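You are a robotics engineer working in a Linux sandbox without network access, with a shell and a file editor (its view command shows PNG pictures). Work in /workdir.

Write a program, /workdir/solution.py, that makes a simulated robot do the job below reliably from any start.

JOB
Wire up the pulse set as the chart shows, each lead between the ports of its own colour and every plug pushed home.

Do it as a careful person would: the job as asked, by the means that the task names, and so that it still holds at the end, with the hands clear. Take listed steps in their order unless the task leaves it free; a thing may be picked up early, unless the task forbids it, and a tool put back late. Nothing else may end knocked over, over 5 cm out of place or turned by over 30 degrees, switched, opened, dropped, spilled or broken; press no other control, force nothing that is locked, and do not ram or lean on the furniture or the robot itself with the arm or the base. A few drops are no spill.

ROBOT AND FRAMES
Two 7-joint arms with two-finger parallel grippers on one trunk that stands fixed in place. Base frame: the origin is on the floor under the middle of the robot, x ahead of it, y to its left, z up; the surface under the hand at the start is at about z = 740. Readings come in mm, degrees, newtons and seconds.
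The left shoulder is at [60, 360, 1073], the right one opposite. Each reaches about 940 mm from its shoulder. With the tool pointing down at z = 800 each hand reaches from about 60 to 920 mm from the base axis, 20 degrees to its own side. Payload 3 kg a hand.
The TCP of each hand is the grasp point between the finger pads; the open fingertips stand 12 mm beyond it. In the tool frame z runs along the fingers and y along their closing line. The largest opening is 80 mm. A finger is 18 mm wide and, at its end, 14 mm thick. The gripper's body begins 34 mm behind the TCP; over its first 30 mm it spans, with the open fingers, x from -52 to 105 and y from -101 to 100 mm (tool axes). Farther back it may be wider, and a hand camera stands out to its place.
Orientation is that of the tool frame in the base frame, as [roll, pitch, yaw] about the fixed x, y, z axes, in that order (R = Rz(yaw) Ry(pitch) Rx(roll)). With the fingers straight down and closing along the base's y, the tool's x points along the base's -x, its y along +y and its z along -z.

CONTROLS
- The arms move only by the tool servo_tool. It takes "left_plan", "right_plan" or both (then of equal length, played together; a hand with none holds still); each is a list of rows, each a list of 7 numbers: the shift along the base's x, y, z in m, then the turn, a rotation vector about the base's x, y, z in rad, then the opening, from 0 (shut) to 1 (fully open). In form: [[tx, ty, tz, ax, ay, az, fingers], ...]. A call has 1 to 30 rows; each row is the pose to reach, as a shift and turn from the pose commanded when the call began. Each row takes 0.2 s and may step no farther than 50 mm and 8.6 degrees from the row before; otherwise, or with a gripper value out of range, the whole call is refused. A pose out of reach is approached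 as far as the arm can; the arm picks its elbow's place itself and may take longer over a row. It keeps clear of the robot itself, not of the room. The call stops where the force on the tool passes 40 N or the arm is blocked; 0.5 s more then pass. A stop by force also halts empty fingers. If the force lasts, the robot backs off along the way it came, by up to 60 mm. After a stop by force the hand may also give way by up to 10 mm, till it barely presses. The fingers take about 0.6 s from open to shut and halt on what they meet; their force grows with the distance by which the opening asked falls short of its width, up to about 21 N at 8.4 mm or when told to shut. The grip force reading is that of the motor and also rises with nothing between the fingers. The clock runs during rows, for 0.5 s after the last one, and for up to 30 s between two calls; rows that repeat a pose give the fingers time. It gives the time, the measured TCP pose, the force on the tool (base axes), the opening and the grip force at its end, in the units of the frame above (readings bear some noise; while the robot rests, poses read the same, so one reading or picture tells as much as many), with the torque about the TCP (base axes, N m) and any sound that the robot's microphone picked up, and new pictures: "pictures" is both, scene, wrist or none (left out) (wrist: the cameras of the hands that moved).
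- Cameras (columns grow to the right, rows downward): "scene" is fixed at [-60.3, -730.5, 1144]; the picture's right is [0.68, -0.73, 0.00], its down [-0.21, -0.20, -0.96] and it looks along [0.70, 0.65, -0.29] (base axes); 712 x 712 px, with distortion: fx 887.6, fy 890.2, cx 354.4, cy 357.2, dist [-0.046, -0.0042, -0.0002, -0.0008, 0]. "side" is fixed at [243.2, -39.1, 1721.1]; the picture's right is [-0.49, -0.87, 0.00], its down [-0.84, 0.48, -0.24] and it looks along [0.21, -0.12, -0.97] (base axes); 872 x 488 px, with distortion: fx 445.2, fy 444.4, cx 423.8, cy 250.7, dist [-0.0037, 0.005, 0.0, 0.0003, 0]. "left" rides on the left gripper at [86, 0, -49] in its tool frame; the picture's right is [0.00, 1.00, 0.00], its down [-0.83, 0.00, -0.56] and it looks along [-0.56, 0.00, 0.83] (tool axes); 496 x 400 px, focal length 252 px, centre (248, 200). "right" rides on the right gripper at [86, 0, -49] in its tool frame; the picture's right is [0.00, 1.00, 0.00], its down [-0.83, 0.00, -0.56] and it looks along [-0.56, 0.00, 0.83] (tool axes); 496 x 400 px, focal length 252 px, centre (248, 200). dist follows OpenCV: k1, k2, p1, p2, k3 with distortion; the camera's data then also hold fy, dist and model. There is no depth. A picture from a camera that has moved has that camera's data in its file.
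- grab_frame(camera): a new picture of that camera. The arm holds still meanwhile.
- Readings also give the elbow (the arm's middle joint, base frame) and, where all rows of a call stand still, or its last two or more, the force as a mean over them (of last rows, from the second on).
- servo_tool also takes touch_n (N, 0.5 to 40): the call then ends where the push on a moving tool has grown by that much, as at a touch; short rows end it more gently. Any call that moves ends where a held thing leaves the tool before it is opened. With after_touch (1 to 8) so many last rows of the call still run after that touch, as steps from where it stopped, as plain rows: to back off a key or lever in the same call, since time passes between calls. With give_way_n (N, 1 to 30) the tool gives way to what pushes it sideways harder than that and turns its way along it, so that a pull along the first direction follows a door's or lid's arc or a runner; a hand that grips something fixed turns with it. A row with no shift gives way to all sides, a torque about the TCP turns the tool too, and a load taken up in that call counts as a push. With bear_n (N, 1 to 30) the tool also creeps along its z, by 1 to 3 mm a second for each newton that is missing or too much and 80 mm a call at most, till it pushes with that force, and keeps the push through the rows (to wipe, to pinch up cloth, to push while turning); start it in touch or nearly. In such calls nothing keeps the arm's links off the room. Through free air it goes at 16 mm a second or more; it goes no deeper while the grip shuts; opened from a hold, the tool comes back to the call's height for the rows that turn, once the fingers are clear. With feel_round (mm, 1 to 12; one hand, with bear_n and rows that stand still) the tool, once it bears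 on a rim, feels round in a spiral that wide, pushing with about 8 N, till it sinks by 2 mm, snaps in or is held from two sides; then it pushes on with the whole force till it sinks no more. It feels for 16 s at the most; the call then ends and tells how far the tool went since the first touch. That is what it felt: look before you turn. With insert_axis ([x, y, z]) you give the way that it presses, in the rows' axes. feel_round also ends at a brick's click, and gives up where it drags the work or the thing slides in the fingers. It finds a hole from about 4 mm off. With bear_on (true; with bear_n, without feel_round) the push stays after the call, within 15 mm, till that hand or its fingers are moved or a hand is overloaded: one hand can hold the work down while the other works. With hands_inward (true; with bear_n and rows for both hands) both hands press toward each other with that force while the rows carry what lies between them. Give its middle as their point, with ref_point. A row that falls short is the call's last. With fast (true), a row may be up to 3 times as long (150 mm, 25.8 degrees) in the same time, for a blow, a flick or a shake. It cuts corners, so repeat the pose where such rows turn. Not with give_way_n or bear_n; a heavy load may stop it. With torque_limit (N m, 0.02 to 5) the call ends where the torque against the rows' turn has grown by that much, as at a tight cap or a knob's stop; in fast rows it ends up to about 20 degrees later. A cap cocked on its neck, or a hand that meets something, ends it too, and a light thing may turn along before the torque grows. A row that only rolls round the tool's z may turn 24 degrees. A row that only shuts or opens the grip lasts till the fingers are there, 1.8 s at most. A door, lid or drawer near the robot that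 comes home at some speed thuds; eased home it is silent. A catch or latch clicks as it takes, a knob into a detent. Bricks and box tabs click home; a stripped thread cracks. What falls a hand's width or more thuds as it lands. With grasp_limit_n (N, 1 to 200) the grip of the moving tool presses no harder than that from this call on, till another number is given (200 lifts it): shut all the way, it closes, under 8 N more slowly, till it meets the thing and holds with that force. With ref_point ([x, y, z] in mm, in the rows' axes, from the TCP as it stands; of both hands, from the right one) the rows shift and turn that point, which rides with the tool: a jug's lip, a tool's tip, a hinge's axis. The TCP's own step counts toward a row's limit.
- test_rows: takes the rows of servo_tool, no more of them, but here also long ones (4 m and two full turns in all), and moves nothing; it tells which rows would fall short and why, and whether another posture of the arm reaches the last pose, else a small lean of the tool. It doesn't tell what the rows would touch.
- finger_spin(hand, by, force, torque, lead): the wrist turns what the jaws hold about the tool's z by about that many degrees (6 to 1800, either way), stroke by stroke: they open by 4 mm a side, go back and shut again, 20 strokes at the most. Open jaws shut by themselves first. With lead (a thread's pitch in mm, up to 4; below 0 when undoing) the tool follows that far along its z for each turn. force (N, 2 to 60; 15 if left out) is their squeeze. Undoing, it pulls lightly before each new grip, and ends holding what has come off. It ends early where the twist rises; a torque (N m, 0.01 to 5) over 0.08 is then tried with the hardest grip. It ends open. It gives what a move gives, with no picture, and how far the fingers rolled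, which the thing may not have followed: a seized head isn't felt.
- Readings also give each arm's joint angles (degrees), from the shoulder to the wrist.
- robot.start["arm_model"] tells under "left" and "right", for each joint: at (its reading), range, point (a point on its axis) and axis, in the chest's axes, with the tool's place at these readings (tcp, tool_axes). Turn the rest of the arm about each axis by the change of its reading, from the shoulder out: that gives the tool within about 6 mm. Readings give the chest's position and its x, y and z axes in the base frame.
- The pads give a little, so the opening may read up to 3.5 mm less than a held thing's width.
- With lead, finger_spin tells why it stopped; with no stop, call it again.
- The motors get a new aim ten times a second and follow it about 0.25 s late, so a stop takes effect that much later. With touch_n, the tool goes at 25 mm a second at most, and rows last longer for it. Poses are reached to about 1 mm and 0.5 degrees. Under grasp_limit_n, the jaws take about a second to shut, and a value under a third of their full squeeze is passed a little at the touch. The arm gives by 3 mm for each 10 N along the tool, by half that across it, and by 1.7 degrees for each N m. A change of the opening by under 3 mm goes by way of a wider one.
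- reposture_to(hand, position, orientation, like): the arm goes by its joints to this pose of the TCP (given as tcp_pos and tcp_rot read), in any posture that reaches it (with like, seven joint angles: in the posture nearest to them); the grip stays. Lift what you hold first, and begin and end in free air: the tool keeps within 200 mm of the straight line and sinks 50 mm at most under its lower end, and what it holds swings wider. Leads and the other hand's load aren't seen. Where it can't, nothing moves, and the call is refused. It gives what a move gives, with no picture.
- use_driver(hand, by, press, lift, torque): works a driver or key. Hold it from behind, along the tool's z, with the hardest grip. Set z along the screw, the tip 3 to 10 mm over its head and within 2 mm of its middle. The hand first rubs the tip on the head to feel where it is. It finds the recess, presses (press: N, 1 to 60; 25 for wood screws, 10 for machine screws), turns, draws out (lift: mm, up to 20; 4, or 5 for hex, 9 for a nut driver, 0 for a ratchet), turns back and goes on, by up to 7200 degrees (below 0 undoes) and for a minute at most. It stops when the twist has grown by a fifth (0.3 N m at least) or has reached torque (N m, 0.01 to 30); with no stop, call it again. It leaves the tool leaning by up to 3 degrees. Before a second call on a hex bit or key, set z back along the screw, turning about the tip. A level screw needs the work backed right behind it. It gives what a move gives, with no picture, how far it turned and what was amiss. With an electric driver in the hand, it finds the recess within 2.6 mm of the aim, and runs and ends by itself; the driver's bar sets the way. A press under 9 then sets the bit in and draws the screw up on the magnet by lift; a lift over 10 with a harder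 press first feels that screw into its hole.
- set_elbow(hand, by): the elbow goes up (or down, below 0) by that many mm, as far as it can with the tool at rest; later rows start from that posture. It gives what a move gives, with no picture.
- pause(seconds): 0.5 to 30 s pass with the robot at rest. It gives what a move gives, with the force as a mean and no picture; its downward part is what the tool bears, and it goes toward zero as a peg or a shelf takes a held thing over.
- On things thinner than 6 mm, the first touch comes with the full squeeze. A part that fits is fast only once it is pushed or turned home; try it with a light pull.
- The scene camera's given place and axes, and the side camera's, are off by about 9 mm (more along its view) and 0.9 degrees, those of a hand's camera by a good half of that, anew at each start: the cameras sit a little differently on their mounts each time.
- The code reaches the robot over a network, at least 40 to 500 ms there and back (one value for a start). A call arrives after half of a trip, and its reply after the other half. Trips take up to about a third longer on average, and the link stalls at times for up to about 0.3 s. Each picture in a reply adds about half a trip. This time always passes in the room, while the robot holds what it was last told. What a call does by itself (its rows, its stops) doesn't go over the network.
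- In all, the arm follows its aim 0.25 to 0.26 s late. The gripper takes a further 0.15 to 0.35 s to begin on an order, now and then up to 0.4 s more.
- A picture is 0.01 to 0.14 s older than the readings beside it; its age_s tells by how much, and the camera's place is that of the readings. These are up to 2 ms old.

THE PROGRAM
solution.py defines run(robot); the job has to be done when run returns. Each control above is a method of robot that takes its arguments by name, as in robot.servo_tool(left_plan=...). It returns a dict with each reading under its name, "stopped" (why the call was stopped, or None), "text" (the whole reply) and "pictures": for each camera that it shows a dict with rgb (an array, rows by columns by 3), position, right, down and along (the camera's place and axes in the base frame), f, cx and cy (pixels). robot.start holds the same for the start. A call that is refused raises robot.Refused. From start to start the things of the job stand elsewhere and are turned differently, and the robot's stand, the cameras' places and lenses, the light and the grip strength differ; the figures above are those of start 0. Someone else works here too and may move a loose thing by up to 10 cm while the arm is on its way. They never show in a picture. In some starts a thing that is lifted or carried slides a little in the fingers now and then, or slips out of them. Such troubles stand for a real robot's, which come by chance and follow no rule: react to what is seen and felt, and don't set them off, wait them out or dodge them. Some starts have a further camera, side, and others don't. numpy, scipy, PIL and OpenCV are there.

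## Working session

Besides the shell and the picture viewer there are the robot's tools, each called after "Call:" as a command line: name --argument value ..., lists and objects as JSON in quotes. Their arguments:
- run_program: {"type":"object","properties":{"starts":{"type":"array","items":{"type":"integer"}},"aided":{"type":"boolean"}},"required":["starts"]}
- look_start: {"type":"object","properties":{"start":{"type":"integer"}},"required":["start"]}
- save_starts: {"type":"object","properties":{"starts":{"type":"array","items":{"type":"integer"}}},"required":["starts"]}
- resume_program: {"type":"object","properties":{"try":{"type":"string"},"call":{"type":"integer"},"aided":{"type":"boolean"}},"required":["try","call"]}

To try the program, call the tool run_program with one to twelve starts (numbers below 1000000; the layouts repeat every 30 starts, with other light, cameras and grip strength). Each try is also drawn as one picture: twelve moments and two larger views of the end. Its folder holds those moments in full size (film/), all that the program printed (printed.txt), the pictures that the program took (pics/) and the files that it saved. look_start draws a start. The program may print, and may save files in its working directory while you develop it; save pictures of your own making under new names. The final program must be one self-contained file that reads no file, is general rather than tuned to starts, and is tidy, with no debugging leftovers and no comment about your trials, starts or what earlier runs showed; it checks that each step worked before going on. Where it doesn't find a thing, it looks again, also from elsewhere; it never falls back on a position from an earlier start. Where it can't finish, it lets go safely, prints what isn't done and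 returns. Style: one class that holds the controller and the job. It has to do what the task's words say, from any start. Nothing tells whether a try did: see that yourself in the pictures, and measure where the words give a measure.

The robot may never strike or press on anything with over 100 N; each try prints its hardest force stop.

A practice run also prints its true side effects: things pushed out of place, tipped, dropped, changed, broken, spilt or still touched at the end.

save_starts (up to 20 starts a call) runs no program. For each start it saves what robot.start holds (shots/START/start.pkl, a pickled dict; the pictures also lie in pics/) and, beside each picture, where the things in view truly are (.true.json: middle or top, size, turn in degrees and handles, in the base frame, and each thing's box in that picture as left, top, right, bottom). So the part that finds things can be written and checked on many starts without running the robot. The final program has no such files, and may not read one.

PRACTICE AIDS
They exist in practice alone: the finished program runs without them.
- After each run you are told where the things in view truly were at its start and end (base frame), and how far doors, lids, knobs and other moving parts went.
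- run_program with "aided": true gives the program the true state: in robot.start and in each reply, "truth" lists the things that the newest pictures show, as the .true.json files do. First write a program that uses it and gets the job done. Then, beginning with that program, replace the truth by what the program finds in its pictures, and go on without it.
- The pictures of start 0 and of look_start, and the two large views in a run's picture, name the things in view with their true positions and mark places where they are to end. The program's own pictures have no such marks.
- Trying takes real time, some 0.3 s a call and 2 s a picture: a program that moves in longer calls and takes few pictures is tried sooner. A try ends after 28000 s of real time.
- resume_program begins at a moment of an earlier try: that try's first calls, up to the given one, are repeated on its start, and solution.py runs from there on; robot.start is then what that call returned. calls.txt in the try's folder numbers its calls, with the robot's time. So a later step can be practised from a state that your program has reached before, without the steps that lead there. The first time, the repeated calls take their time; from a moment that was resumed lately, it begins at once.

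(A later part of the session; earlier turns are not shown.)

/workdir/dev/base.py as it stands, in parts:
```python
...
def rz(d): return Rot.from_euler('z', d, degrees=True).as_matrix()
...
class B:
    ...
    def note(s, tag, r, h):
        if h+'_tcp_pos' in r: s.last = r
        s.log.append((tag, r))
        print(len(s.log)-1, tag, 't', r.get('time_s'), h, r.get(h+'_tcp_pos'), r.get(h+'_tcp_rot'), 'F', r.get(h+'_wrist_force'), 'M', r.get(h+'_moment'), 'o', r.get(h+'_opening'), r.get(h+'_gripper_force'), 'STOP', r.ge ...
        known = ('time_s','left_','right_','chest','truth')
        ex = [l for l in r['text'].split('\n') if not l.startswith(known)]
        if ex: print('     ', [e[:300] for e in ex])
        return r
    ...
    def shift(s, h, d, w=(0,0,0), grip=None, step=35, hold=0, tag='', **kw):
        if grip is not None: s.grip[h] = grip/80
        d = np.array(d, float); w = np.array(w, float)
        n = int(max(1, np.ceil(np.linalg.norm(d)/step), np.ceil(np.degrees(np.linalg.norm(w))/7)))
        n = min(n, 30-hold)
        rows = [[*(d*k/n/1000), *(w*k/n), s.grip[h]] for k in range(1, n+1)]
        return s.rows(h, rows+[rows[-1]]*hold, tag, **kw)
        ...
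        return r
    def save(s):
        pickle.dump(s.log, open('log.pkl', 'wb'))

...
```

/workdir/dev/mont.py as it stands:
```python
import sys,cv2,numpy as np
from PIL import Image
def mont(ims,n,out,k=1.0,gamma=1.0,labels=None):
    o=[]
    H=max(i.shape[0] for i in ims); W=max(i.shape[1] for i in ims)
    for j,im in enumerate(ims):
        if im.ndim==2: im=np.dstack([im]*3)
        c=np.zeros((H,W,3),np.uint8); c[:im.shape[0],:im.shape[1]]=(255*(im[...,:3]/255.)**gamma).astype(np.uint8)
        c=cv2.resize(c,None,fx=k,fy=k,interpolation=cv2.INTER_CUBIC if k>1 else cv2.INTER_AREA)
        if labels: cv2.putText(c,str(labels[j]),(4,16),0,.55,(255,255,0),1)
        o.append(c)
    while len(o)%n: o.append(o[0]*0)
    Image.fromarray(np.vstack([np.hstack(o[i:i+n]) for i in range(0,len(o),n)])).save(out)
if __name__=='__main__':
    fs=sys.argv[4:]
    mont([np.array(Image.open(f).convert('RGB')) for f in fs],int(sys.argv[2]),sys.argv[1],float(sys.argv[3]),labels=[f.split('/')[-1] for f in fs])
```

View /workdir/dev/m.png

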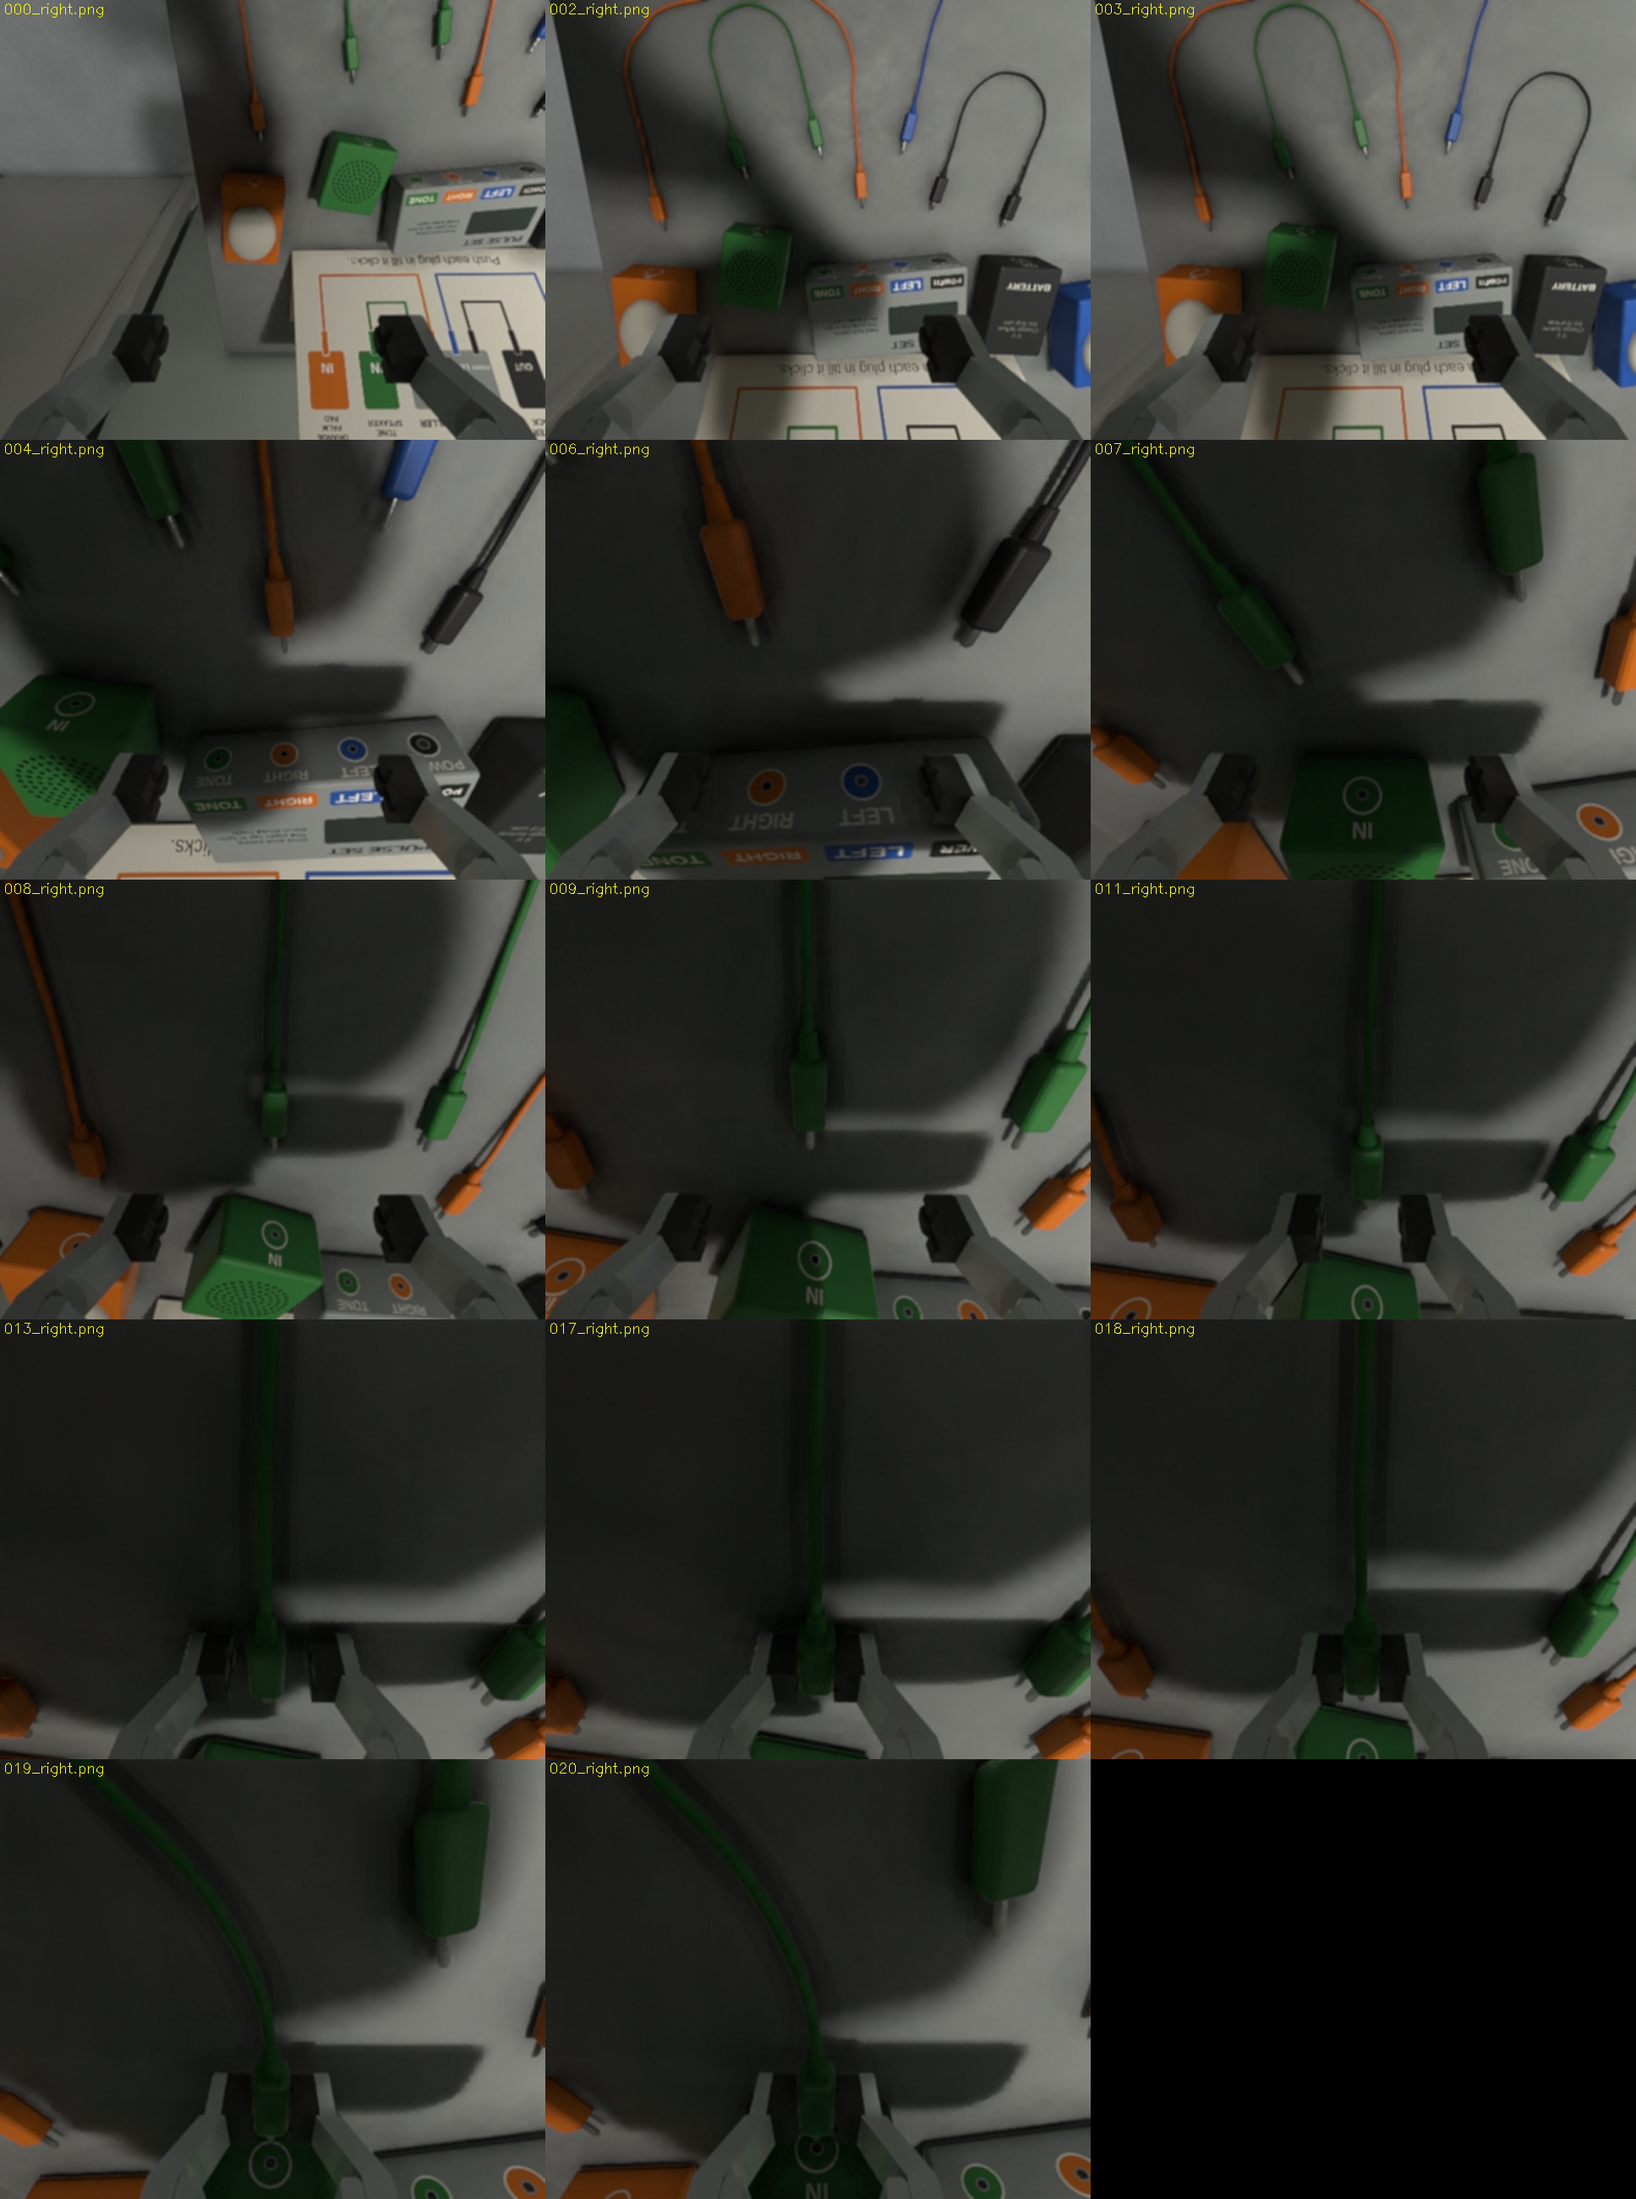

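```bash
cd /workdir; cat > dev/z.py <<'E'
import sys; sys.path.insert(0,'dev')
import pickle,numpy as np,cv2
from mont import mont
L=pickle.load(open('runs/003_start0/log.pkl','rb'))
ims=[]
for i,(x,y) in ((5,(240,320)),(5,(410,130)),(6,(248,330)),(8,(240,190)),(15,(248,330)),(16,(248,330)),(17,(248,330)),(5,(170,130)),(4,(400,170))):
    im=L[i][1]['pictures']['right']['rgb'][y-70:y+70,x-80:x+80].astype(float)
    g=255/np.percentile(im,90)*.7; print(i,g,im.mean((0,1)))
    ims.append(np.clip(im*g,0,255).astype(np.uint8))
mont(ims,3,'dev/z.png',4,0.8)
for i in (3,5,6,17):
    print(i,L[i][1].get('taken'))
    for t in L[i][1]['truth']: print('   ',t)
print(L[17][1].keys())
a,b=[L[i][1]['pictures']['right']['rgb'].astype(float) for i in (2,3)]
print([ (k,v) for k,v in L[2][1]['pictures']['right'].items() if k!='rgb']);print([ (k,v) for k,v in L[3][1]['pictures']['right'].items() if k!='rgb'])
print(L[3][1]['text'])
from scipy.spatial.transform import Rotation as Rot
for t,r in L:
    if 'right' in r['pictures'] and 'right_tcp_pos' in r:
        p=r['pictures']['right']; R=Rot.from_euler('xyz',r['right_tcp_rot'],degrees=True).as_matrix()
        print((R.T@(p['position']-r['right_tcp_pos'])).round(2),(R.T@p['along']).round(4),(R.T@p['right']).round(4),p['age_s'])
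print(L[17][1]['pictures']['right']['rgb'][100:106,20:30,1])
E
python3 dev/z.py
```

```text
5 3.966666666666667 [29.6165625  29.14459821 27.01142857]
5 1.3730769230769229 [69.02441964 69.52379464 66.03915179]
6 3.8804347826086953 [19.23571429 30.60165179 17.91357143]
8 4.697368421052631 [28.10964286 31.5915625  26.10897321]
15 2.833333333333333 [34.41857143 41.87620536 32.71080357]
16 2.879032258064516 [28.26928571 34.67776786 27.03232143]
17 2.879032258064516 [26.52620536 32.05415179 25.18424107]
5 5.1 [32.14254464 27.53799107 21.80799107]
4 1.3421052631578947 [104.05848214 104.74700893 100.10683036]
3 
    {'name': 'black lead', 'centre': [455.0, 14.0, 743.0], 'corners': [[410.0, -8.0, 742.0], [511.0, -47.0, 746.0], [533.0, 43.0, 746.0], [428.0, 55.0, 742.0]], 'top_z': 747.0}
    {'name': 'black plug', 'centre': [534.0, -53.0, 746.0], 'size': [13.0, 13.0, 52.0], 'yaw': -103.0, 'tilt': 90, 'foot_top_z': [740.0, 753.0]}
    {'name': 'black plug', 'centre': [556.0, 38.0, 746.0], 'size': [13.0, 13.0, 52.0], 'yaw': -103.0, 'tilt': 90, 'foot_top_z': [740.0, 753.0]}
    {'name': 'blue lead', 'centre': [342.0, 54.0, 742.0], 'corners': [[281.0, -43.0, 742.0], [440.0, -90.0, 746.0], [486.0, 154.0, 746.0], [317.0, 165.0, 742.0]], 'top_z': 747.0}
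    {'name': 'blue plug', 'centre': [465.0, -95.0, 746.0], 'size': [13.0, 13.0, 56.0], 'yaw': -101.0, 'tilt': 90, 'foot_top_z': [740.0, 753.0]}
    {'name': 'blue plug', 'centre': [511.0, 149.0, 746.0], 'size': [13.0, 13.0, 56.0], 'yaw': -101.0, 'tilt': 90, 'foot_top_z': [740.0, 753.0]}
    {'name': 'orange lead', 'centre': [399.0, -288.0, 742.0], 'corners': [[348.0, -184.0, 742.0], [375.0, -399.0, 742.0], [535.0, -397.0, 746.0], [505.0, -150.0, 746.0]], 'top_z': 747.0}
    {'name': 'orange plug', 'centre': [531.0, -146.0, 746.0], 'size': [13.0, 13.0, 56.0], 'yaw': -83.0, 'tilt': 90, 'foot_top_z': [740.0, 753.0]}
    {'name': 'orange plug', 'centre': [561.0, -394.0, 746.0], 'size': [13.0, 13.0, 56.0], 'yaw': -83.0, 'tilt': 90, 'foot_top_z': [740.0, 753.0]}
    {'name': 'green lead', 'centre': [392.0, -270.0, 743.0], 'corners': [[349.0, -245.0, 742.0], [358.0, -309.0, 742.0], [470.0, -297.0, 746.0], [447.0, -207.0, 746.0]], 'top_z': 747.0}
    {'name': 'green plug', 'centre': [472.0, -200.0, 746.0], 'size': [13.0, 13.0, 56.0], 'yaw': -75.0, 'tilt': 90, 'foot_top_z': [740.0, 753.0]}
    {'name': 'green plug', 'centre': [495.0, -290.0, 746.0], 'size': [13.0, 13.0, 56.0], 'yaw': -75.0, 'tilt': 90, 'foot_top_z': [740.0, 753.0]}
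    {'name': 'tone speaker', 'centre': [625.0, -274.0, 765.0], 'size': [74.0, 90.0, 50.0], 'yaw': -100.0, 'tilt': 0, 'foot_top_z': [740.0, 790.0]}
    {'name': 'pulse controller', 'centre': [680.0, -114.0, 765.0], 'size': [186.0, 110.0, 50.0], 'yaw': -84.0, 'tilt': 0, 'foot_top_z': [740.0, 790.0]}
    {'name': 'yellow peg', 'centre': [370.0, 291.0, 761.0], 'size': [15.0, 15.0, 30.0], 'yaw': 90.0, 'tilt': 0, 'foot_top_z': [745.0, 776.0]}
    {'name': 'white peg', 'centre': [370.0, 327.0, 761.0], 'size': [15.0, 15.0, 30.0], 'yaw': 90.0, 'tilt': 0, 'foot_top_z': [745.0, 776.0]}
5 None
    {'name': 'black lead', 'centre': [455.0, 14.0, 743.0], 'corners': [[410.0, -8.0, 742.0], [511.0, -47.0, 746.0], [533.0, 43.0, 746.0], [428.0, 55.0, 742.0]], 'top_z': 747.0}
    {'name': 'black plug', 'centre': [534.0, -53.0, 746.0], 'size': [13.0, 13.0, 52.0], 'yaw': -103.0, 'tilt': 90, 'foot_top_z': [740.0, 753.0]}
    {'name': 'black plug', 'centre': [556.0, 38.0, 746.0], 'size': [13.0, 13.0, 52.0], 'yaw': -103.0, 'tilt': 90, 'foot_top_z': [740.0, 753.0]}
    {'name': 'blue lead', 'centre': [342.0, 54.0, 742.0], 'corners': [[281.0, -43.0, 742.0], [440.0, -90.0, 746.0], [486.0, 154.0, 746.0], [317.0, 165.0, 742.0]], 'top_z': 747.0}
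    {'name': 'blue plug', 'centre': [465.0, -95.0, 746.0], 'size': [13.0, 13.0, 56.0], 'yaw': -101.0, 'tilt': 90, 'foot_top_z': [740.0, 753.0]}
    {'name': 'blue plug', 'centre': [511.0, 149.0, 746.0], 'size': [13.0, 13.0, 56.0], 'yaw': -101.0, 'tilt': 90, 'foot_top_z': [740.0, 753.0]}
    {'name': 'orange lead', 'centre': [399.0, -288.0, 742.0], 'corners': [[348.0, -184.0, 742.0], [375.0, -399.0, 742.0], [535.0, -397.0, 746.0], [505.0, -150.0, 746.0]], 'top_z': 747.0}
    {'name': 'orange plug', 'centre': [531.0, -146.0, 746.0], 'size': [13.0, 13.0, 56.0], 'yaw': -83.0, 'tilt': 90, 'foot_top_z': [740.0, 753.0]}
    {'name': 'orange plug', 'centre': [561.0, -394.0, 746.0], 'size': [13.0, 13.0, 56.0], 'yaw': -83.0, 'tilt': 90, 'foot_top_z': [740.0, 753.0]}
    {'name': 'green lead', 'centre': [392.0, -270.0, 743.0], 'corners': [[349.0, -245.0, 742.0], [358.0, -309.0, 742.0], [470.0, -297.0, 746.0], [447.0, -207.0, 746.0]], 'top_z': 747.0}
    {'name': 'green plug', 'centre': [472.0, -200.0, 746.0], 'size': [13.0, 13.0, 56.0], 'yaw': -75.0, 'tilt': 90, 'foot_top_z': [740.0, 753.0]}
    {'name': 'green plug', 'centre': [495.0, -290.0, 746.0], 'size': [13.0, 13.0, 56.0], 'yaw': -75.0, 'tilt': 90, 'foot_top_z': [740.0, 753.0]}
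    {'name': 'pulse controller', 'centre': [680.0, -114.0, 765.0], 'size': [186.0, 110.0, 50.0], 'yaw': -84.0, 'tilt': 0, 'foot_top_z': [740.0, 790.0]}
    {'name': 'tone speaker', 'centre': [625.0, -274.0, 765.0], 'size': [74.0, 90.0, 50.0], 'yaw': -100.0, 'tilt': 0, 'foot_top_z': [740.0, 790.0]}
    {'name': 'battery pack', 'centre': [678.0, 46.0, 763.0], 'size': [74.0, 120.0, 46.0], 'yaw': -92.0, 'tilt': 0, 'foot_top_z': [740.0, 786.0]}
    {'name': 'wiring chart', 'centre': [865.0, -131.0, 873.0], 'size': [420.0, 193.0, 265.0], 'yaw': -89.0, 'tilt': 0, 'foot_top_z': [740.0, 1005.0]}
6 None
    {'name': 'black lead', 'centre': [455.0, 14.0, 743.0], 'corners': [[410.0, -8.0, 742.0], [511.0, -47.0, 746.0], [533.0, 43.0, 746.0], [428.0, 55.0, 742.0]], 'top_z': 747.0}
    {'name': 'black plug', 'centre': [534.0, -53.0, 746.0], 'size': [13.0, 13.0, 52.0], 'yaw': -103.0, 'tilt': 90, 'foot_top_z': [740.0, 753.0]}
    {'name': 'black plug', 'centre': [556.0, 38.0, 746.0], 'size': [13.0, 13.0, 52.0], 'yaw': -103.0, 'tilt': 90, 'foot_top_z': [740.0, 753.0]}
    {'name': 'blue lead', 'centre': [342.0, 54.0, 742.0], 'corners': [[281.0, -43.0, 742.0], [440.0, -90.0, 746.0], [486.0, 154.0, 746.0], [317.0, 165.0, 742.0]], 'top_z': 747.0}
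    {'name': 'blue plug', 'centre': [465.0, -95.0, 746.0], 'size': [13.0, 13.0, 56.0], 'yaw': -101.0, 'tilt': 90, 'foot_top_z': [740.0, 753.0]}
    {'name': 'blue plug', 'centre': [511.0, 149.0, 746.0], 'size': [13.0, 13.0, 56.0], 'yaw': -101.0, 'tilt': 90, 'foot_top_z': [740.0, 753.0]}
    {'name': 'orange lead', 'centre': [399.0, -288.0, 742.0], 'corners': [[348.0, -184.0, 742.0], [375.0, -399.0, 742.0], [535.0, -397.0, 746.0], [505.0, -150.0, 746.0]], 'top_z': 747.0}
    {'name': 'orange plug', 'centre': [531.0, -146.0, 746.0], 'size': [13.0, 13.0, 56.0], 'yaw': -83.0, 'tilt': 90, 'foot_top_z': [740.0, 753.0]}
    {'name': 'orange plug', 'centre': [561.0, -394.0, 746.0], 'size': [13.0, 13.0, 56.0], 'yaw': -83.0, 'tilt': 90, 'foot_top_z': [740.0, 753.0]}
    {'name': 'green lead', 'centre': [392.0, -270.0, 743.0], 'corners': [[349.0, -245.0, 742.0], [358.0, -309.0, 742.0], [470.0, -297.0, 746.0], [447.0, -207.0, 746.0]], 'top_z': 747.0}
    {'name': 'green plug', 'centre': [472.0, -200.0, 746.0], 'size': [13.0, 13.0, 56.0], 'yaw': -75.0, 'tilt': 90, 'foot_top_z': [740.0, 753.0]}
    {'name': 'green plug', 'centre': [495.0, -290.0, 746.0], 'size': [13.0, 13.0, 56.0], 'yaw': -75.0, 'tilt': 90, 'foot_top_z': [740.0, 753.0]}
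    {'name': 'tone speaker', 'centre': [625.0, -274.0, 765.0], 'size': [74.0, 90.0, 50.0], 'yaw': -100.0, 'tilt': 0, 'foot_top_z': [740.0, 790.0]}
    {'name': 'pulse controller', 'centre': [680.0, -114.0, 765.0], 'size': [186.0, 110.0, 50.0], 'yaw': -84.0, 'tilt': 0, 'foot_top_z': [740.0, 790.0]}
    {'name': 'orange palm pad', 'centre': [700.0, -404.0, 770.0], 'size': [82.0, 130.0, 60.0], 'yaw': -94.0, 'tilt': 0, 'foot_top_z': [740.0, 800.0]}
    {'name': 'yellow peg', 'centre': [370.0, 291.0, 761.0], 'size': [15.0, 15.0, 30.0], 'yaw': 90.0, 'tilt': 0, 'foot_top_z': [745.0, 776.0]}
17 None
    {'name': 'black lead', 'centre': [455.0, 14.0, 743.0], 'corners': [[410.0, -8.0, 742.0], [511.0, -47.0, 746.0], [533.0, 43.0, 746.0], [428.0, 55.0, 742.0]], 'top_z': 747.0}
    {'name': 'black plug', 'centre': [534.0, -53.0, 746.0], 'size': [13.0, 13.0, 52.0], 'yaw': -103.0, 'tilt': 90, 'foot_top_z': [740.0, 753.0]}
    {'name': 'black plug', 'centre': [556.0, 38.0, 746.0], 'size': [13.0, 13.0, 52.0], 'yaw': -103.0, 'tilt': 90, 'foot_top_z': [740.0, 753.0]}
    {'name': 'blue lead', 'centre': [342.0, 54.0, 742.0], 'corners': [[281.0, -43.0, 742.0], [440.0, -90.0, 746.0], [486.0, 154.0, 746.0], [317.0, 165.0, 742.0]], 'top_z': 747.0}
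    {'name': 'blue plug', 'centre': [465.0, -95.0, 746.0], 'size': [13.0, 13.0, 56.0], 'yaw': -101.0, 'tilt': 90, 'foot_top_z': [740.0, 753.0]}
    {'name': 'blue plug', 'centre': [511.0, 149.0, 746.0], 'size': [13.0, 13.0, 56.0], 'yaw': -101.0, 'tilt': 90, 'foot_top_z': [740.0, 753.0]}
    {'name': 'orange lead', 'centre': [399.0, -288.0, 742.0], 'corners': [[348.0, -184.0, 742.0], [375.0, -399.0, 742.0], [535.0, -397.0, 746.0], [505.0, -150.0, 746.0]], 'top_z': 747.0}
    {'name': 'orange plug', 'centre': [531.0, -146.0, 746.0], 'size': [13.0, 13.0, 56.0], 'yaw': -83.0, 'tilt': 90, 'foot_top_z': [740.0, 753.0]}
    {'name': 'orange plug', 'centre': [561.0, -394.0, 746.0], 'size': [13.0, 13.0, 56.0], 'yaw': -83.0, 'tilt': 90, 'foot_top_z': [740.0, 753.0]}
    {'name': 'green lead', 'centre': [423.0, -250.0, 749.0], 'corners': [[368.0, -230.0, 742.0], [382.0, -279.0, 743.0], [523.0, -256.0, 765.0], [446.0, -201.0, 746.0]], 'top_z': 765.0}
    {'name': 'green plug', 'centre': [472.0, -198.0, 746.0], 'size': [13.0, 13.0, 56.0], 'yaw': -84.0, 'tilt': 90, 'foot_top_z': [740.0, 753.0]}
    {'name': 'green plug', 'centre': [549.0, -261.0, 764.0], 'size': [13.0, 13.0, 56.0], 'yaw': -100.0, 'tilt': 90, 'foot_top_z': [758.0, 771.0]}
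    {'name': 'tone speaker', 'centre': [625.0, -274.0, 765.0], 'size': [74.0, 90.0, 50.0], 'yaw': -100.0, 'tilt': 0, 'foot_top_z': [740.0, 790.0]}
    {'name': 'pulse controller', 'centre': [680.0, -114.0, 765.0], 'size': [186.0, 110.0, 50.0], 'yaw': -84.0, 'tilt': 0, 'foot_top_z': [740.0, 790.0]}
    {'name': 'orange palm pad', 'centre': [700.0, -404.0, 770.0], 'size': [82.0, 130.0, 60.0], 'yaw': -94.0, 'tilt': 0, 'foot_top_z': [740.0, 800.0]}
    {'name': 'yellow peg', 'centre': [370.0, 291.0, 761.0], 'size': [15.0, 15.0, 30.0], 'yaw': 90.0, 'tilt': 0, 'foot_top_z': [745.0, 776.0]}
dict_keys(['stopped', 'text', 'time_s', 'left_tcp_pos', 'left_tcp_rot', 'left_wrist_force', 'left_mean force', 'left_moment', 'left_opening', 'left_gripper_force', 'left_joint angles', 'left_elbow', 'right_tcp_pos', 'right_tcp_rot', 'right_wrist_force', 'right_mean force', 'right_moment', 'right_opening', 'right_gripper_force', 'right_joint angles', 'right_elbow', "right joints allow a turn about the tool's z of", 'chest position', 'chest axes', 'truth', 'pictures'])
[('position', array([ 493.1, -198.4, 1073.8])), ('right', array([-0.0024,  1.    ,  0.0015])), ('down', array([0.9703, 0.002 , 0.2419])), ('along', array([ 0.2419,  0.002 , -0.9703])), ('f', 251.8), ('cx', 248.0), ('cy', 200.0), ('age_s', 0.05)]
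[('position', array([ 493. , -198.8, 1074.7])), ('right', array([-0.0018,  1.    ,  0.0022])), ('down', array([0.9703, 0.0012, 0.2421])), ('along', array([ 0.2421,  0.0026, -0.9703])), ('f', 251.8), ('cx', 248.0), ('cy', 200.0), ('age_s', 0.031)]
taken
[ 85.8  -0.  -49. ] [-0.5621  0.0019  0.827 ] [ 0.0018  1.     -0.0011] 0.036
[ 85.83   0.11 -49.08] [-0.5621  0.0016  0.8271] [ 0.0011  1.     -0.0012] 0.05
[ 85.93   0.37 -49.2 ] [-5.626e-01  4.000e-04  8.268e-01] [ 2.e-04  1.e+00 -3.e-04] 0.022
[ 8.599e+01  6.000e-02 -4.895e+01] [-5.624e-01  2.000e-04  8.268e-01] [5.e-04 1.e+00 1.e-04] 0.04
[ 8.608e+01 -5.000e-02 -4.885e+01] [-0.5627  0.0017  0.8267] [ 1.400e-03  9.999e-01 -9.000e-04] 0.049
[ 8.621e+01  7.000e-02 -4.910e+01] [-0.5626  0.0011  0.8268] [ 0.0018  1.     -0.    ] 0.041
[ 85.82   0.2  -48.95] [-0.5621  0.0013  0.8271] [ 6.0000e-04  1.0001e+00 -1.1000e-03] 0.022
[ 8.609e+01  1.000e-02 -4.910e+01] [-0.5628  0.0022  0.8266] [ 0.0016  1.0001 -0.0015] 0.047
[ 8.615e+01  7.000e-02 -4.880e+01] [-0.5622  0.001   0.827 ] [ 9.e-04  1.e+00 -6.e-04] 0.034
[ 8.615e+01  7.000e-02 -4.900e+01] [-0.5622  0.0009  0.827 ] [0.0016 1.     0.    ] 0.046
[ 8.618e+01 -3.000e-02 -4.900e+01] [-5.623e-01  4.000e-04  8.270e-01] [ 7.e-04  1.e+00 -0.e+00] 0.037
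[ 8.607e+01  5.000e-02 -4.880e+01] [-0.5629  0.0012  0.8265] [ 4.e-04  1.e+00 -1.e-03] 0.053
[ 86.27  -0.1  -49.15] [-0.5615  0.0011  0.8275] [ 5.e-04  1.e+00 -1.e-03] 0.044
[[27 27 27 27 26 28 29 28 27 27]
 [28 28 27 27 27 26 28 27 27 27]
 [26 27 27 26 27 27 27 28 28 27]
 [27 29 27 27 28 27 28 28 27 27]
 [27 28 27 27 28 28 26 28 27 28]
 [27 28 27 28 28 26 27 27 27 28]]
```

View /workdir/dev/z.png

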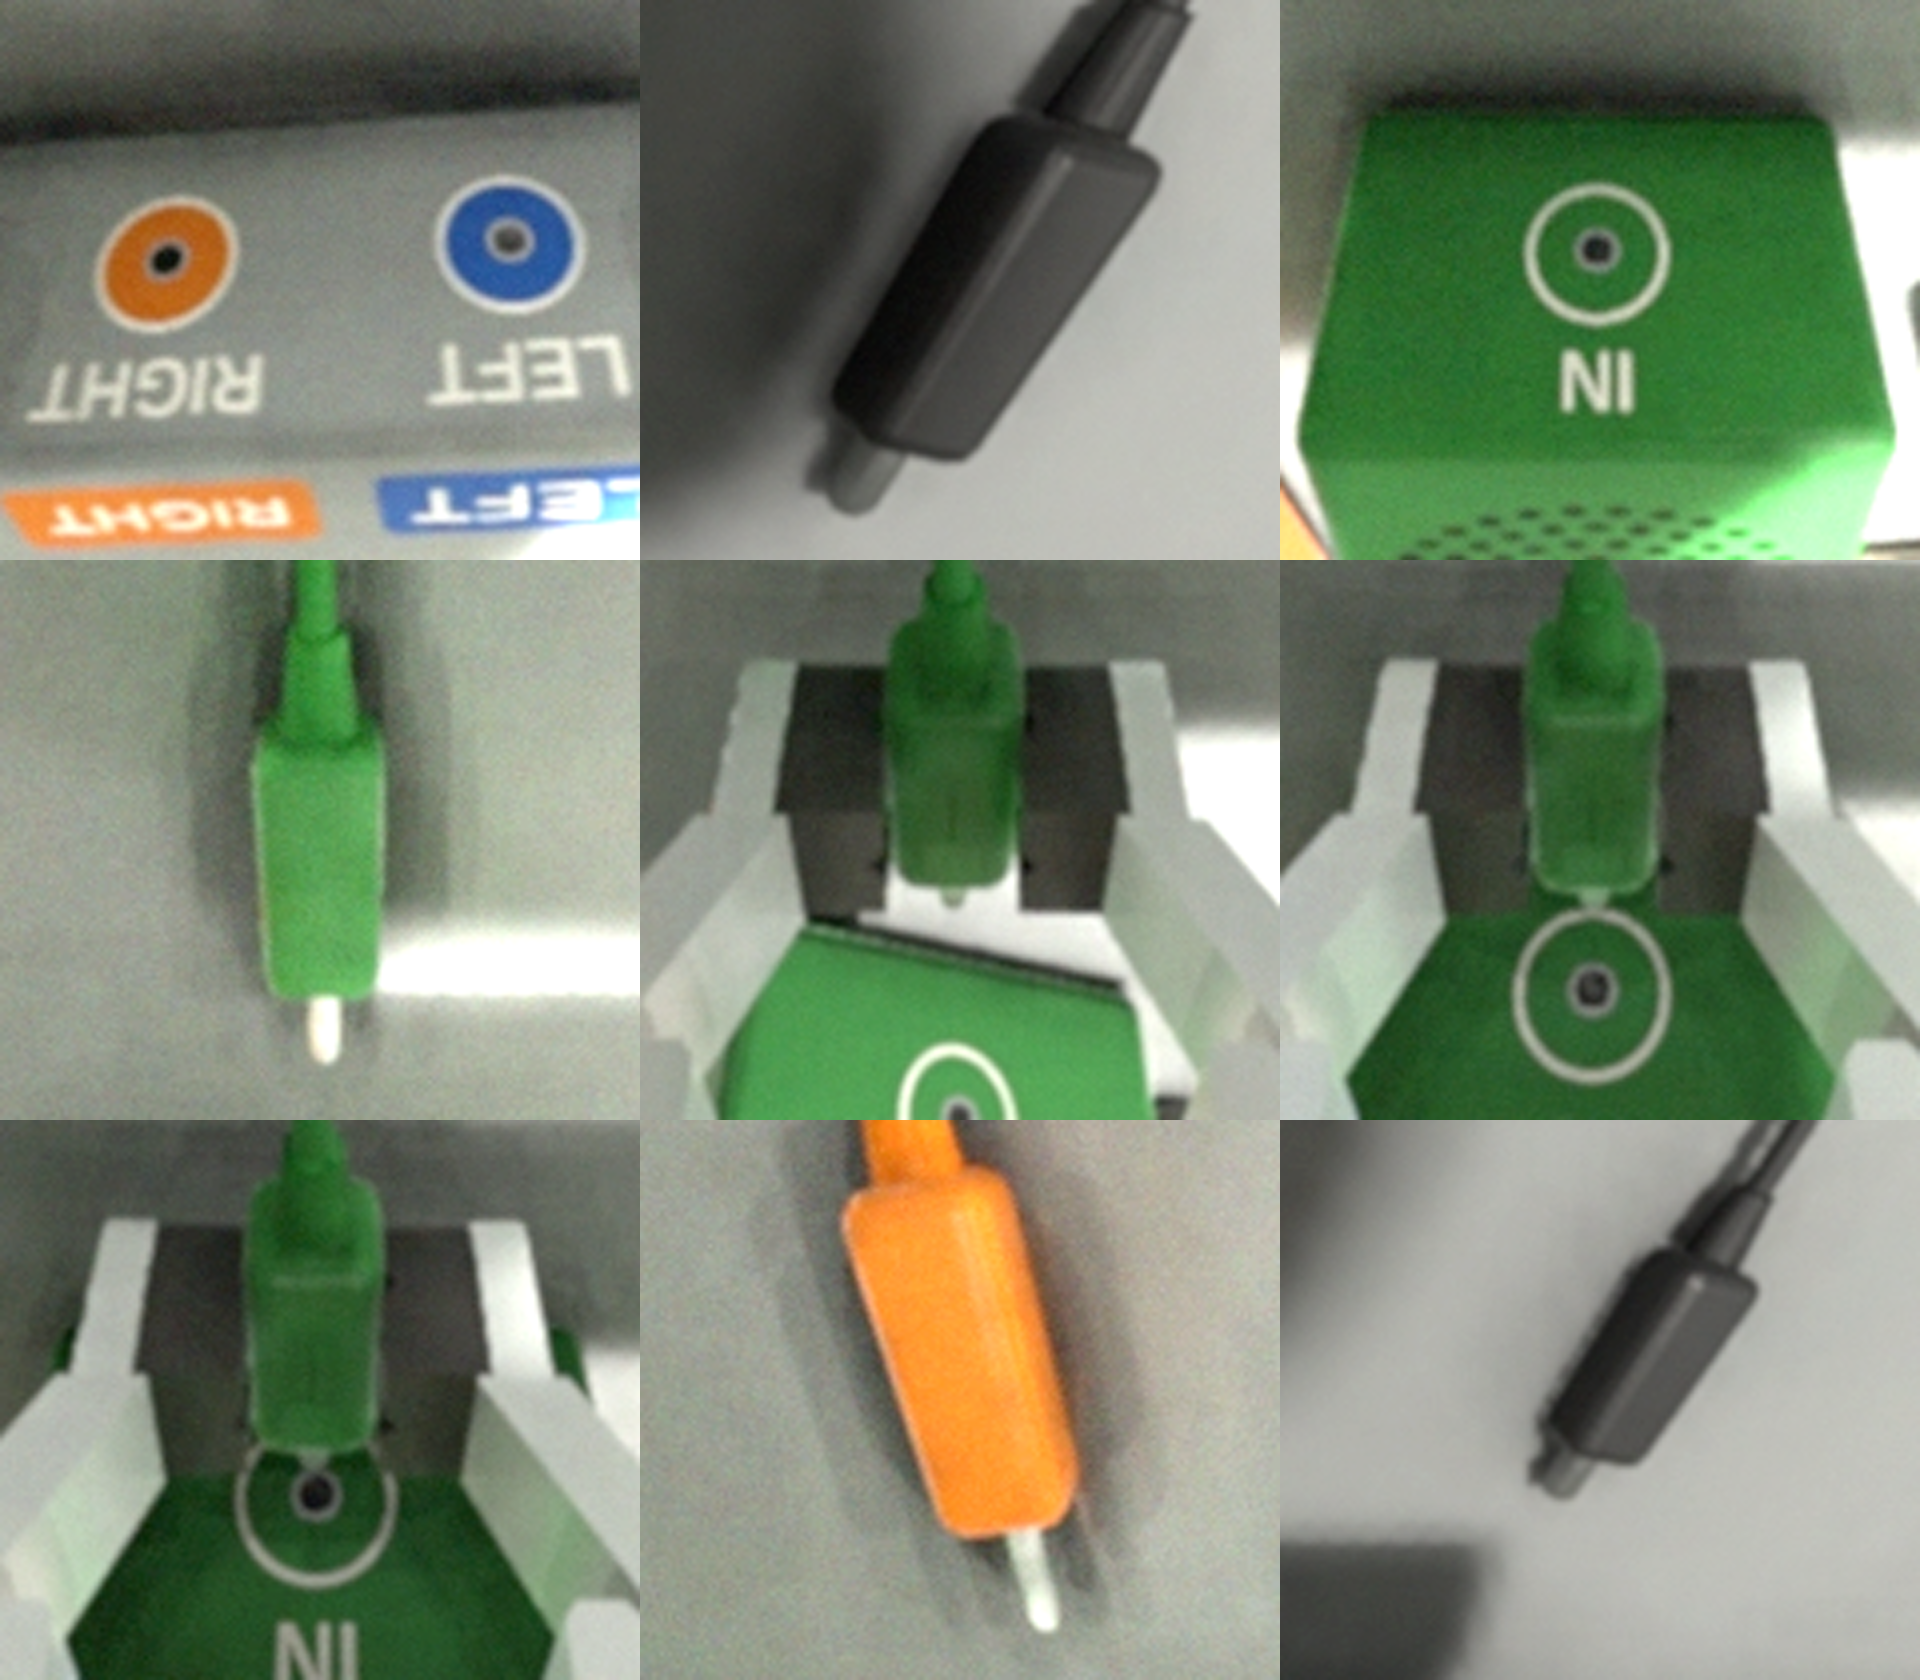

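View /workdir/runs/003_start0/film.png

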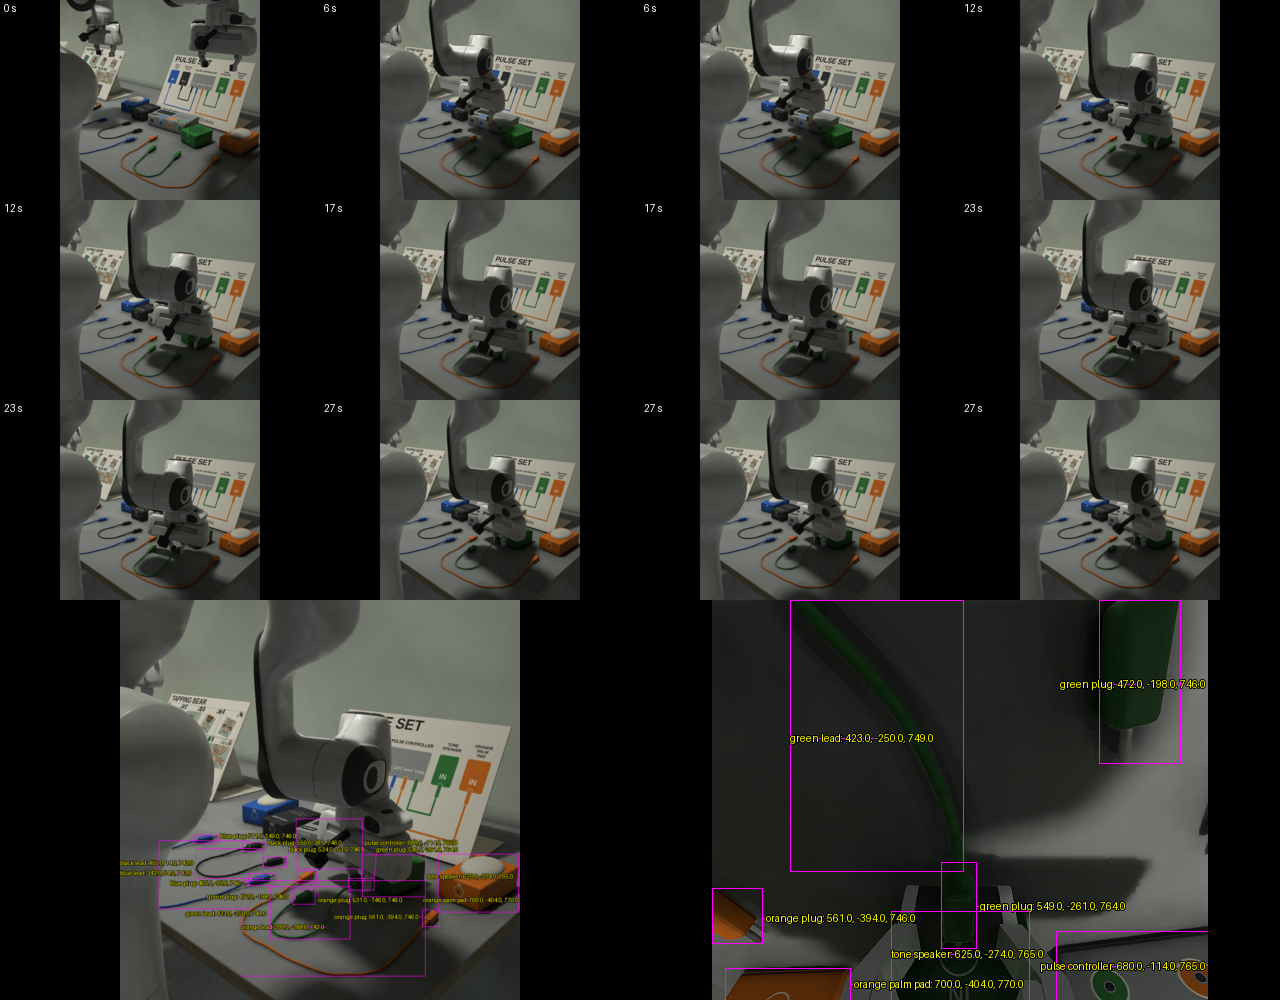

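```bash
cd /workdir; sed -i "s/known = ('time_s','left_','right_','chest','truth')/known = ('time_s','left_','right_','chest','truth','left joints','right joints')/" dev/base.py
python3 - <<'E'
s=open('/workdir/dev/base.py').read()
s=s.replace("'F', r.get(h+'_wrist_force')","'F', r.get(h+'_mean force',r.get(h+'_wrist_force'))")
s=s.replace("    def save(s):","""    def tr(s,*names):
        t=[r for _,r in s.log if r.get('truth')][-1]['truth']
        print('     TRUTH',[(x['name'],x['centre'],x['yaw'],x['tilt']) for x in t if x['name'] in names])
    def save(s):""")
open('/workdir/dev/base.py','w').write(s)
E
cat > dev/p2.py <<'E'
def probe(b, robot):
    h='right'; v=rz(-10)[:,0]
    b.shift(h,v*2+[0,0,1.0],hold=3,pictures='wrist'); b.tr('green plug','tone speaker')
    for i in range(14):
        b.shift(h,v*1.5,hold=3,pictures='wrist'); b.tr('green plug','tone speaker')
E
cat dev/base.py dev/p2.py > solution.py
```

```text
(no output)
```

Call:
resume_program --try "003_start0" --call 17 --aided true

```text
start 0: the program ran to its end; ended at 49 s after 15 calls; force stops 0; side effects: green lead b is still touched; picture: runs/004_start0/film.png
truly, at the start (base frame, mm): black lead middle [455.0, 14.0, 743.0]; black plug middle [534.0, -53.0, 746.0], turned -103.0 degrees; black plug middle [556.0, 38.0, 746.0], turned -103.0 degrees; blue lead middle [342.0, 54.0, 742.0]; blue plug middle [465.0, -95.0, 746.0], turned -101.0 degrees; blue plug middle [511.0, 149.0, 746.0], turned -101.0 degrees; orange lead middle [399.0, -288.0, 742.0]; orange plug middle [531.0, -146.0, 746.0], turned -83.0 degrees; orange plug middle [561.0, -394.0, 746.0], turned -83.0 degrees; green lead middle [392.0, -270.0, 743.0]; green plug middle [472.0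, -200.0, 746.0], turned -75.0 degrees; green plug middle [495.0, -290.0, 746.0], turned -75.0 degrees; tone speaker middle [625.0, -274.0, 765.0], turned -100.0 degrees; orange palm pad middle [700.0, -404.0, 770.0], turned -94.0 degrees; battery pack middle [678.0, 46.0, 763.0], turned -92.0 degrees; blue palm pad middle [717.0, 164.0, 770.0], turned -80.0 degrees
truly, at the end (base frame, mm): black lead middle [455.0, 14.0, 743.0]; black plug middle [534.0, -53.0, 746.0], turned -103.0 degrees; black plug middle [556.0, 38.0, 746.0], turned -103.0 degrees; blue lead middle [342.0, 54.0, 742.0]; blue plug middle [465.0, -95.0, 746.0], turned -101.0 degrees; blue plug middle [511.0, 149.0, 746.0], turned -101.0 degrees; orange lead middle [399.0, -288.0, 742.0]; orange plug middle [531.0, -146.0, 746.0], turned -83.0 degrees; orange plug middle [561.0, -394.0, 746.0], turned -83.0 degrees; green lead middle [438.0, -255.0, 749.0]; green plug middle [472.0, -198.0, 746.0], turned -85.0 degrees; green plug middle [570.0, -264.0, 766.0], turned -100.0 degrees; tone speaker middle [628.0, -274.0, 765.0], turned -99.0 degrees; pulse controller middle [680.0, -114.0, 765.0], turned -84.0 degrees; orange palm pad middle [700.0, -404.0, 770.0], turned -94.0 degrees; yellow peg middle [370.0, 291.0, 761.0], turned 90.0 degrees
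5.0, 90), ('green plug', [559.0, -262.0, 766.0], -100.0, 90), ('tone speaker', [626.0, -274.0, 765.0], -100.0, 0)]
8  t 38.8 right [555.7, -261.4, 772.9] [-179.9, 0.0, 170.2] F [-1.95, 1.39, 2.87] M [-0.03, -0.07, 0.04] o 12.3 21.0 STOP None
     TRUTH [('green plug', [472.0, -198.0, 746.0], -85.0, 90), ('green plug', [561.0, -262.0, 766.0], -100.0, 90), ('tone speaker', [626.0, -274.0, 765.0], -100.0, 0)]
9  t 40.3 right [556.8, -261.5, 772.8] [-179.9, 0.0, 170.1] F [-3.67, 0.42, 3.76] M [0.0, -0.08, 0.01] o 12.3 21.2 STOP None
     TRUTH [('green plug', [472.0, -198.0, 746.0], -85.0, 90), ('green plug', [562.0, -262.0, 766.0], -100.0, 90), ('tone speaker', [626.0, -274.0, 765.0], -100.0, 0)]
10  t 41.8 right [557.9, -261.9, 773.1] [-179.9, -0.1, 170.2] F [-5.29, 1.59, 3.69] M [-0.01, -0.1, 0.03] o 12.3 20.8 STOP None
     TRUTH [('green plug', [472.0, -198.0, 746.0], -85.0, 90), ('green plug', [563.0, -263.0, 766.0], -100.0, 90), ('tone speaker', [626.0, -274.0, 765.0], -100.0, 0)]
11  t 43.3 right [558.6, -262.0, 772.9] [-179.9, -0.1, 170.2] F [-7.1, 1.85, 4.45] M [0.02, -0.06, 0.05] o 12.3 21.2 STOP None
     TRUTH [('green plug', [472.0, -198.0, 746.0], -85.0, 90), ('green plug', [563.0, -263.0, 766.0], -100.0, 90), ('tone speaker', [626.0, -274.0, 765.0], -100.0, 0)]
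12  t 44.8 right [561.5, -263.1, 772.9] [-179.9, -0.1, 170.2] F [-6.15, 1.4, 3.81] M [-0.03, -0.04, -0.01] o 12.3 20.9 STOP None
     TRUTH [('green plug', [472.0, -198.0, 746.0], -85.0, 90), ('green plug', [566.0, -264.0, 766.0], -100.0, 90), ('tone speaker', [628.0, -274.0, 765.0], -99.0, 0)]
13  t 46.3 right [563.1, -263.1, 772.8] [-179.9, 0.0, 170.1] F [-7.01, -0.07, 5.72] M [-0.02, -0.08, 0.01] o 12.3 21.0 STOP None
     TRUTH [('green plug', [472.0, -198.0, 746.0], -85.0, 90), ('green plug', [568.0, -264.0, 766.0], -100.0, 90), ('tone speaker', [628.0, -274.0, 765.0], -99.0, 0)]
14  t 47.8 right [564.4, -263.6, 772.9] [-179.9, -0.1, 170.2] F [-6.22, 1.72, 3.35] M [-0.02, -0.06, 0.02] o 12.3 21.1 STOP None
      ['heard: snap']
     TRUTH [('green plug', [472.0, -198.0, 746.0], -85.0, 90), ('green plug', [569.0, -264.0, 766.0], -100.0, 90), ('tone speaker', [628.0, -274.0, 765.0], -99.0, 0)]
15  t 49.3 right [565.0, -263.6, 772.8] [-179.9, -0.2, 170.2] F [-7.49, 1.08, 4.18] M [-0.02, -0.04, 0.04] o 12.3 20.7 STOP None
     TRUTH [('green plug', [472.0, -198.0, 746.0], -85.0, 90), ('green plug', [570.0, -264.0, 766.0], -100.0, 90), ('tone speaker', [628.0, -274.0, 765.0], -99.0, 0)]
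```

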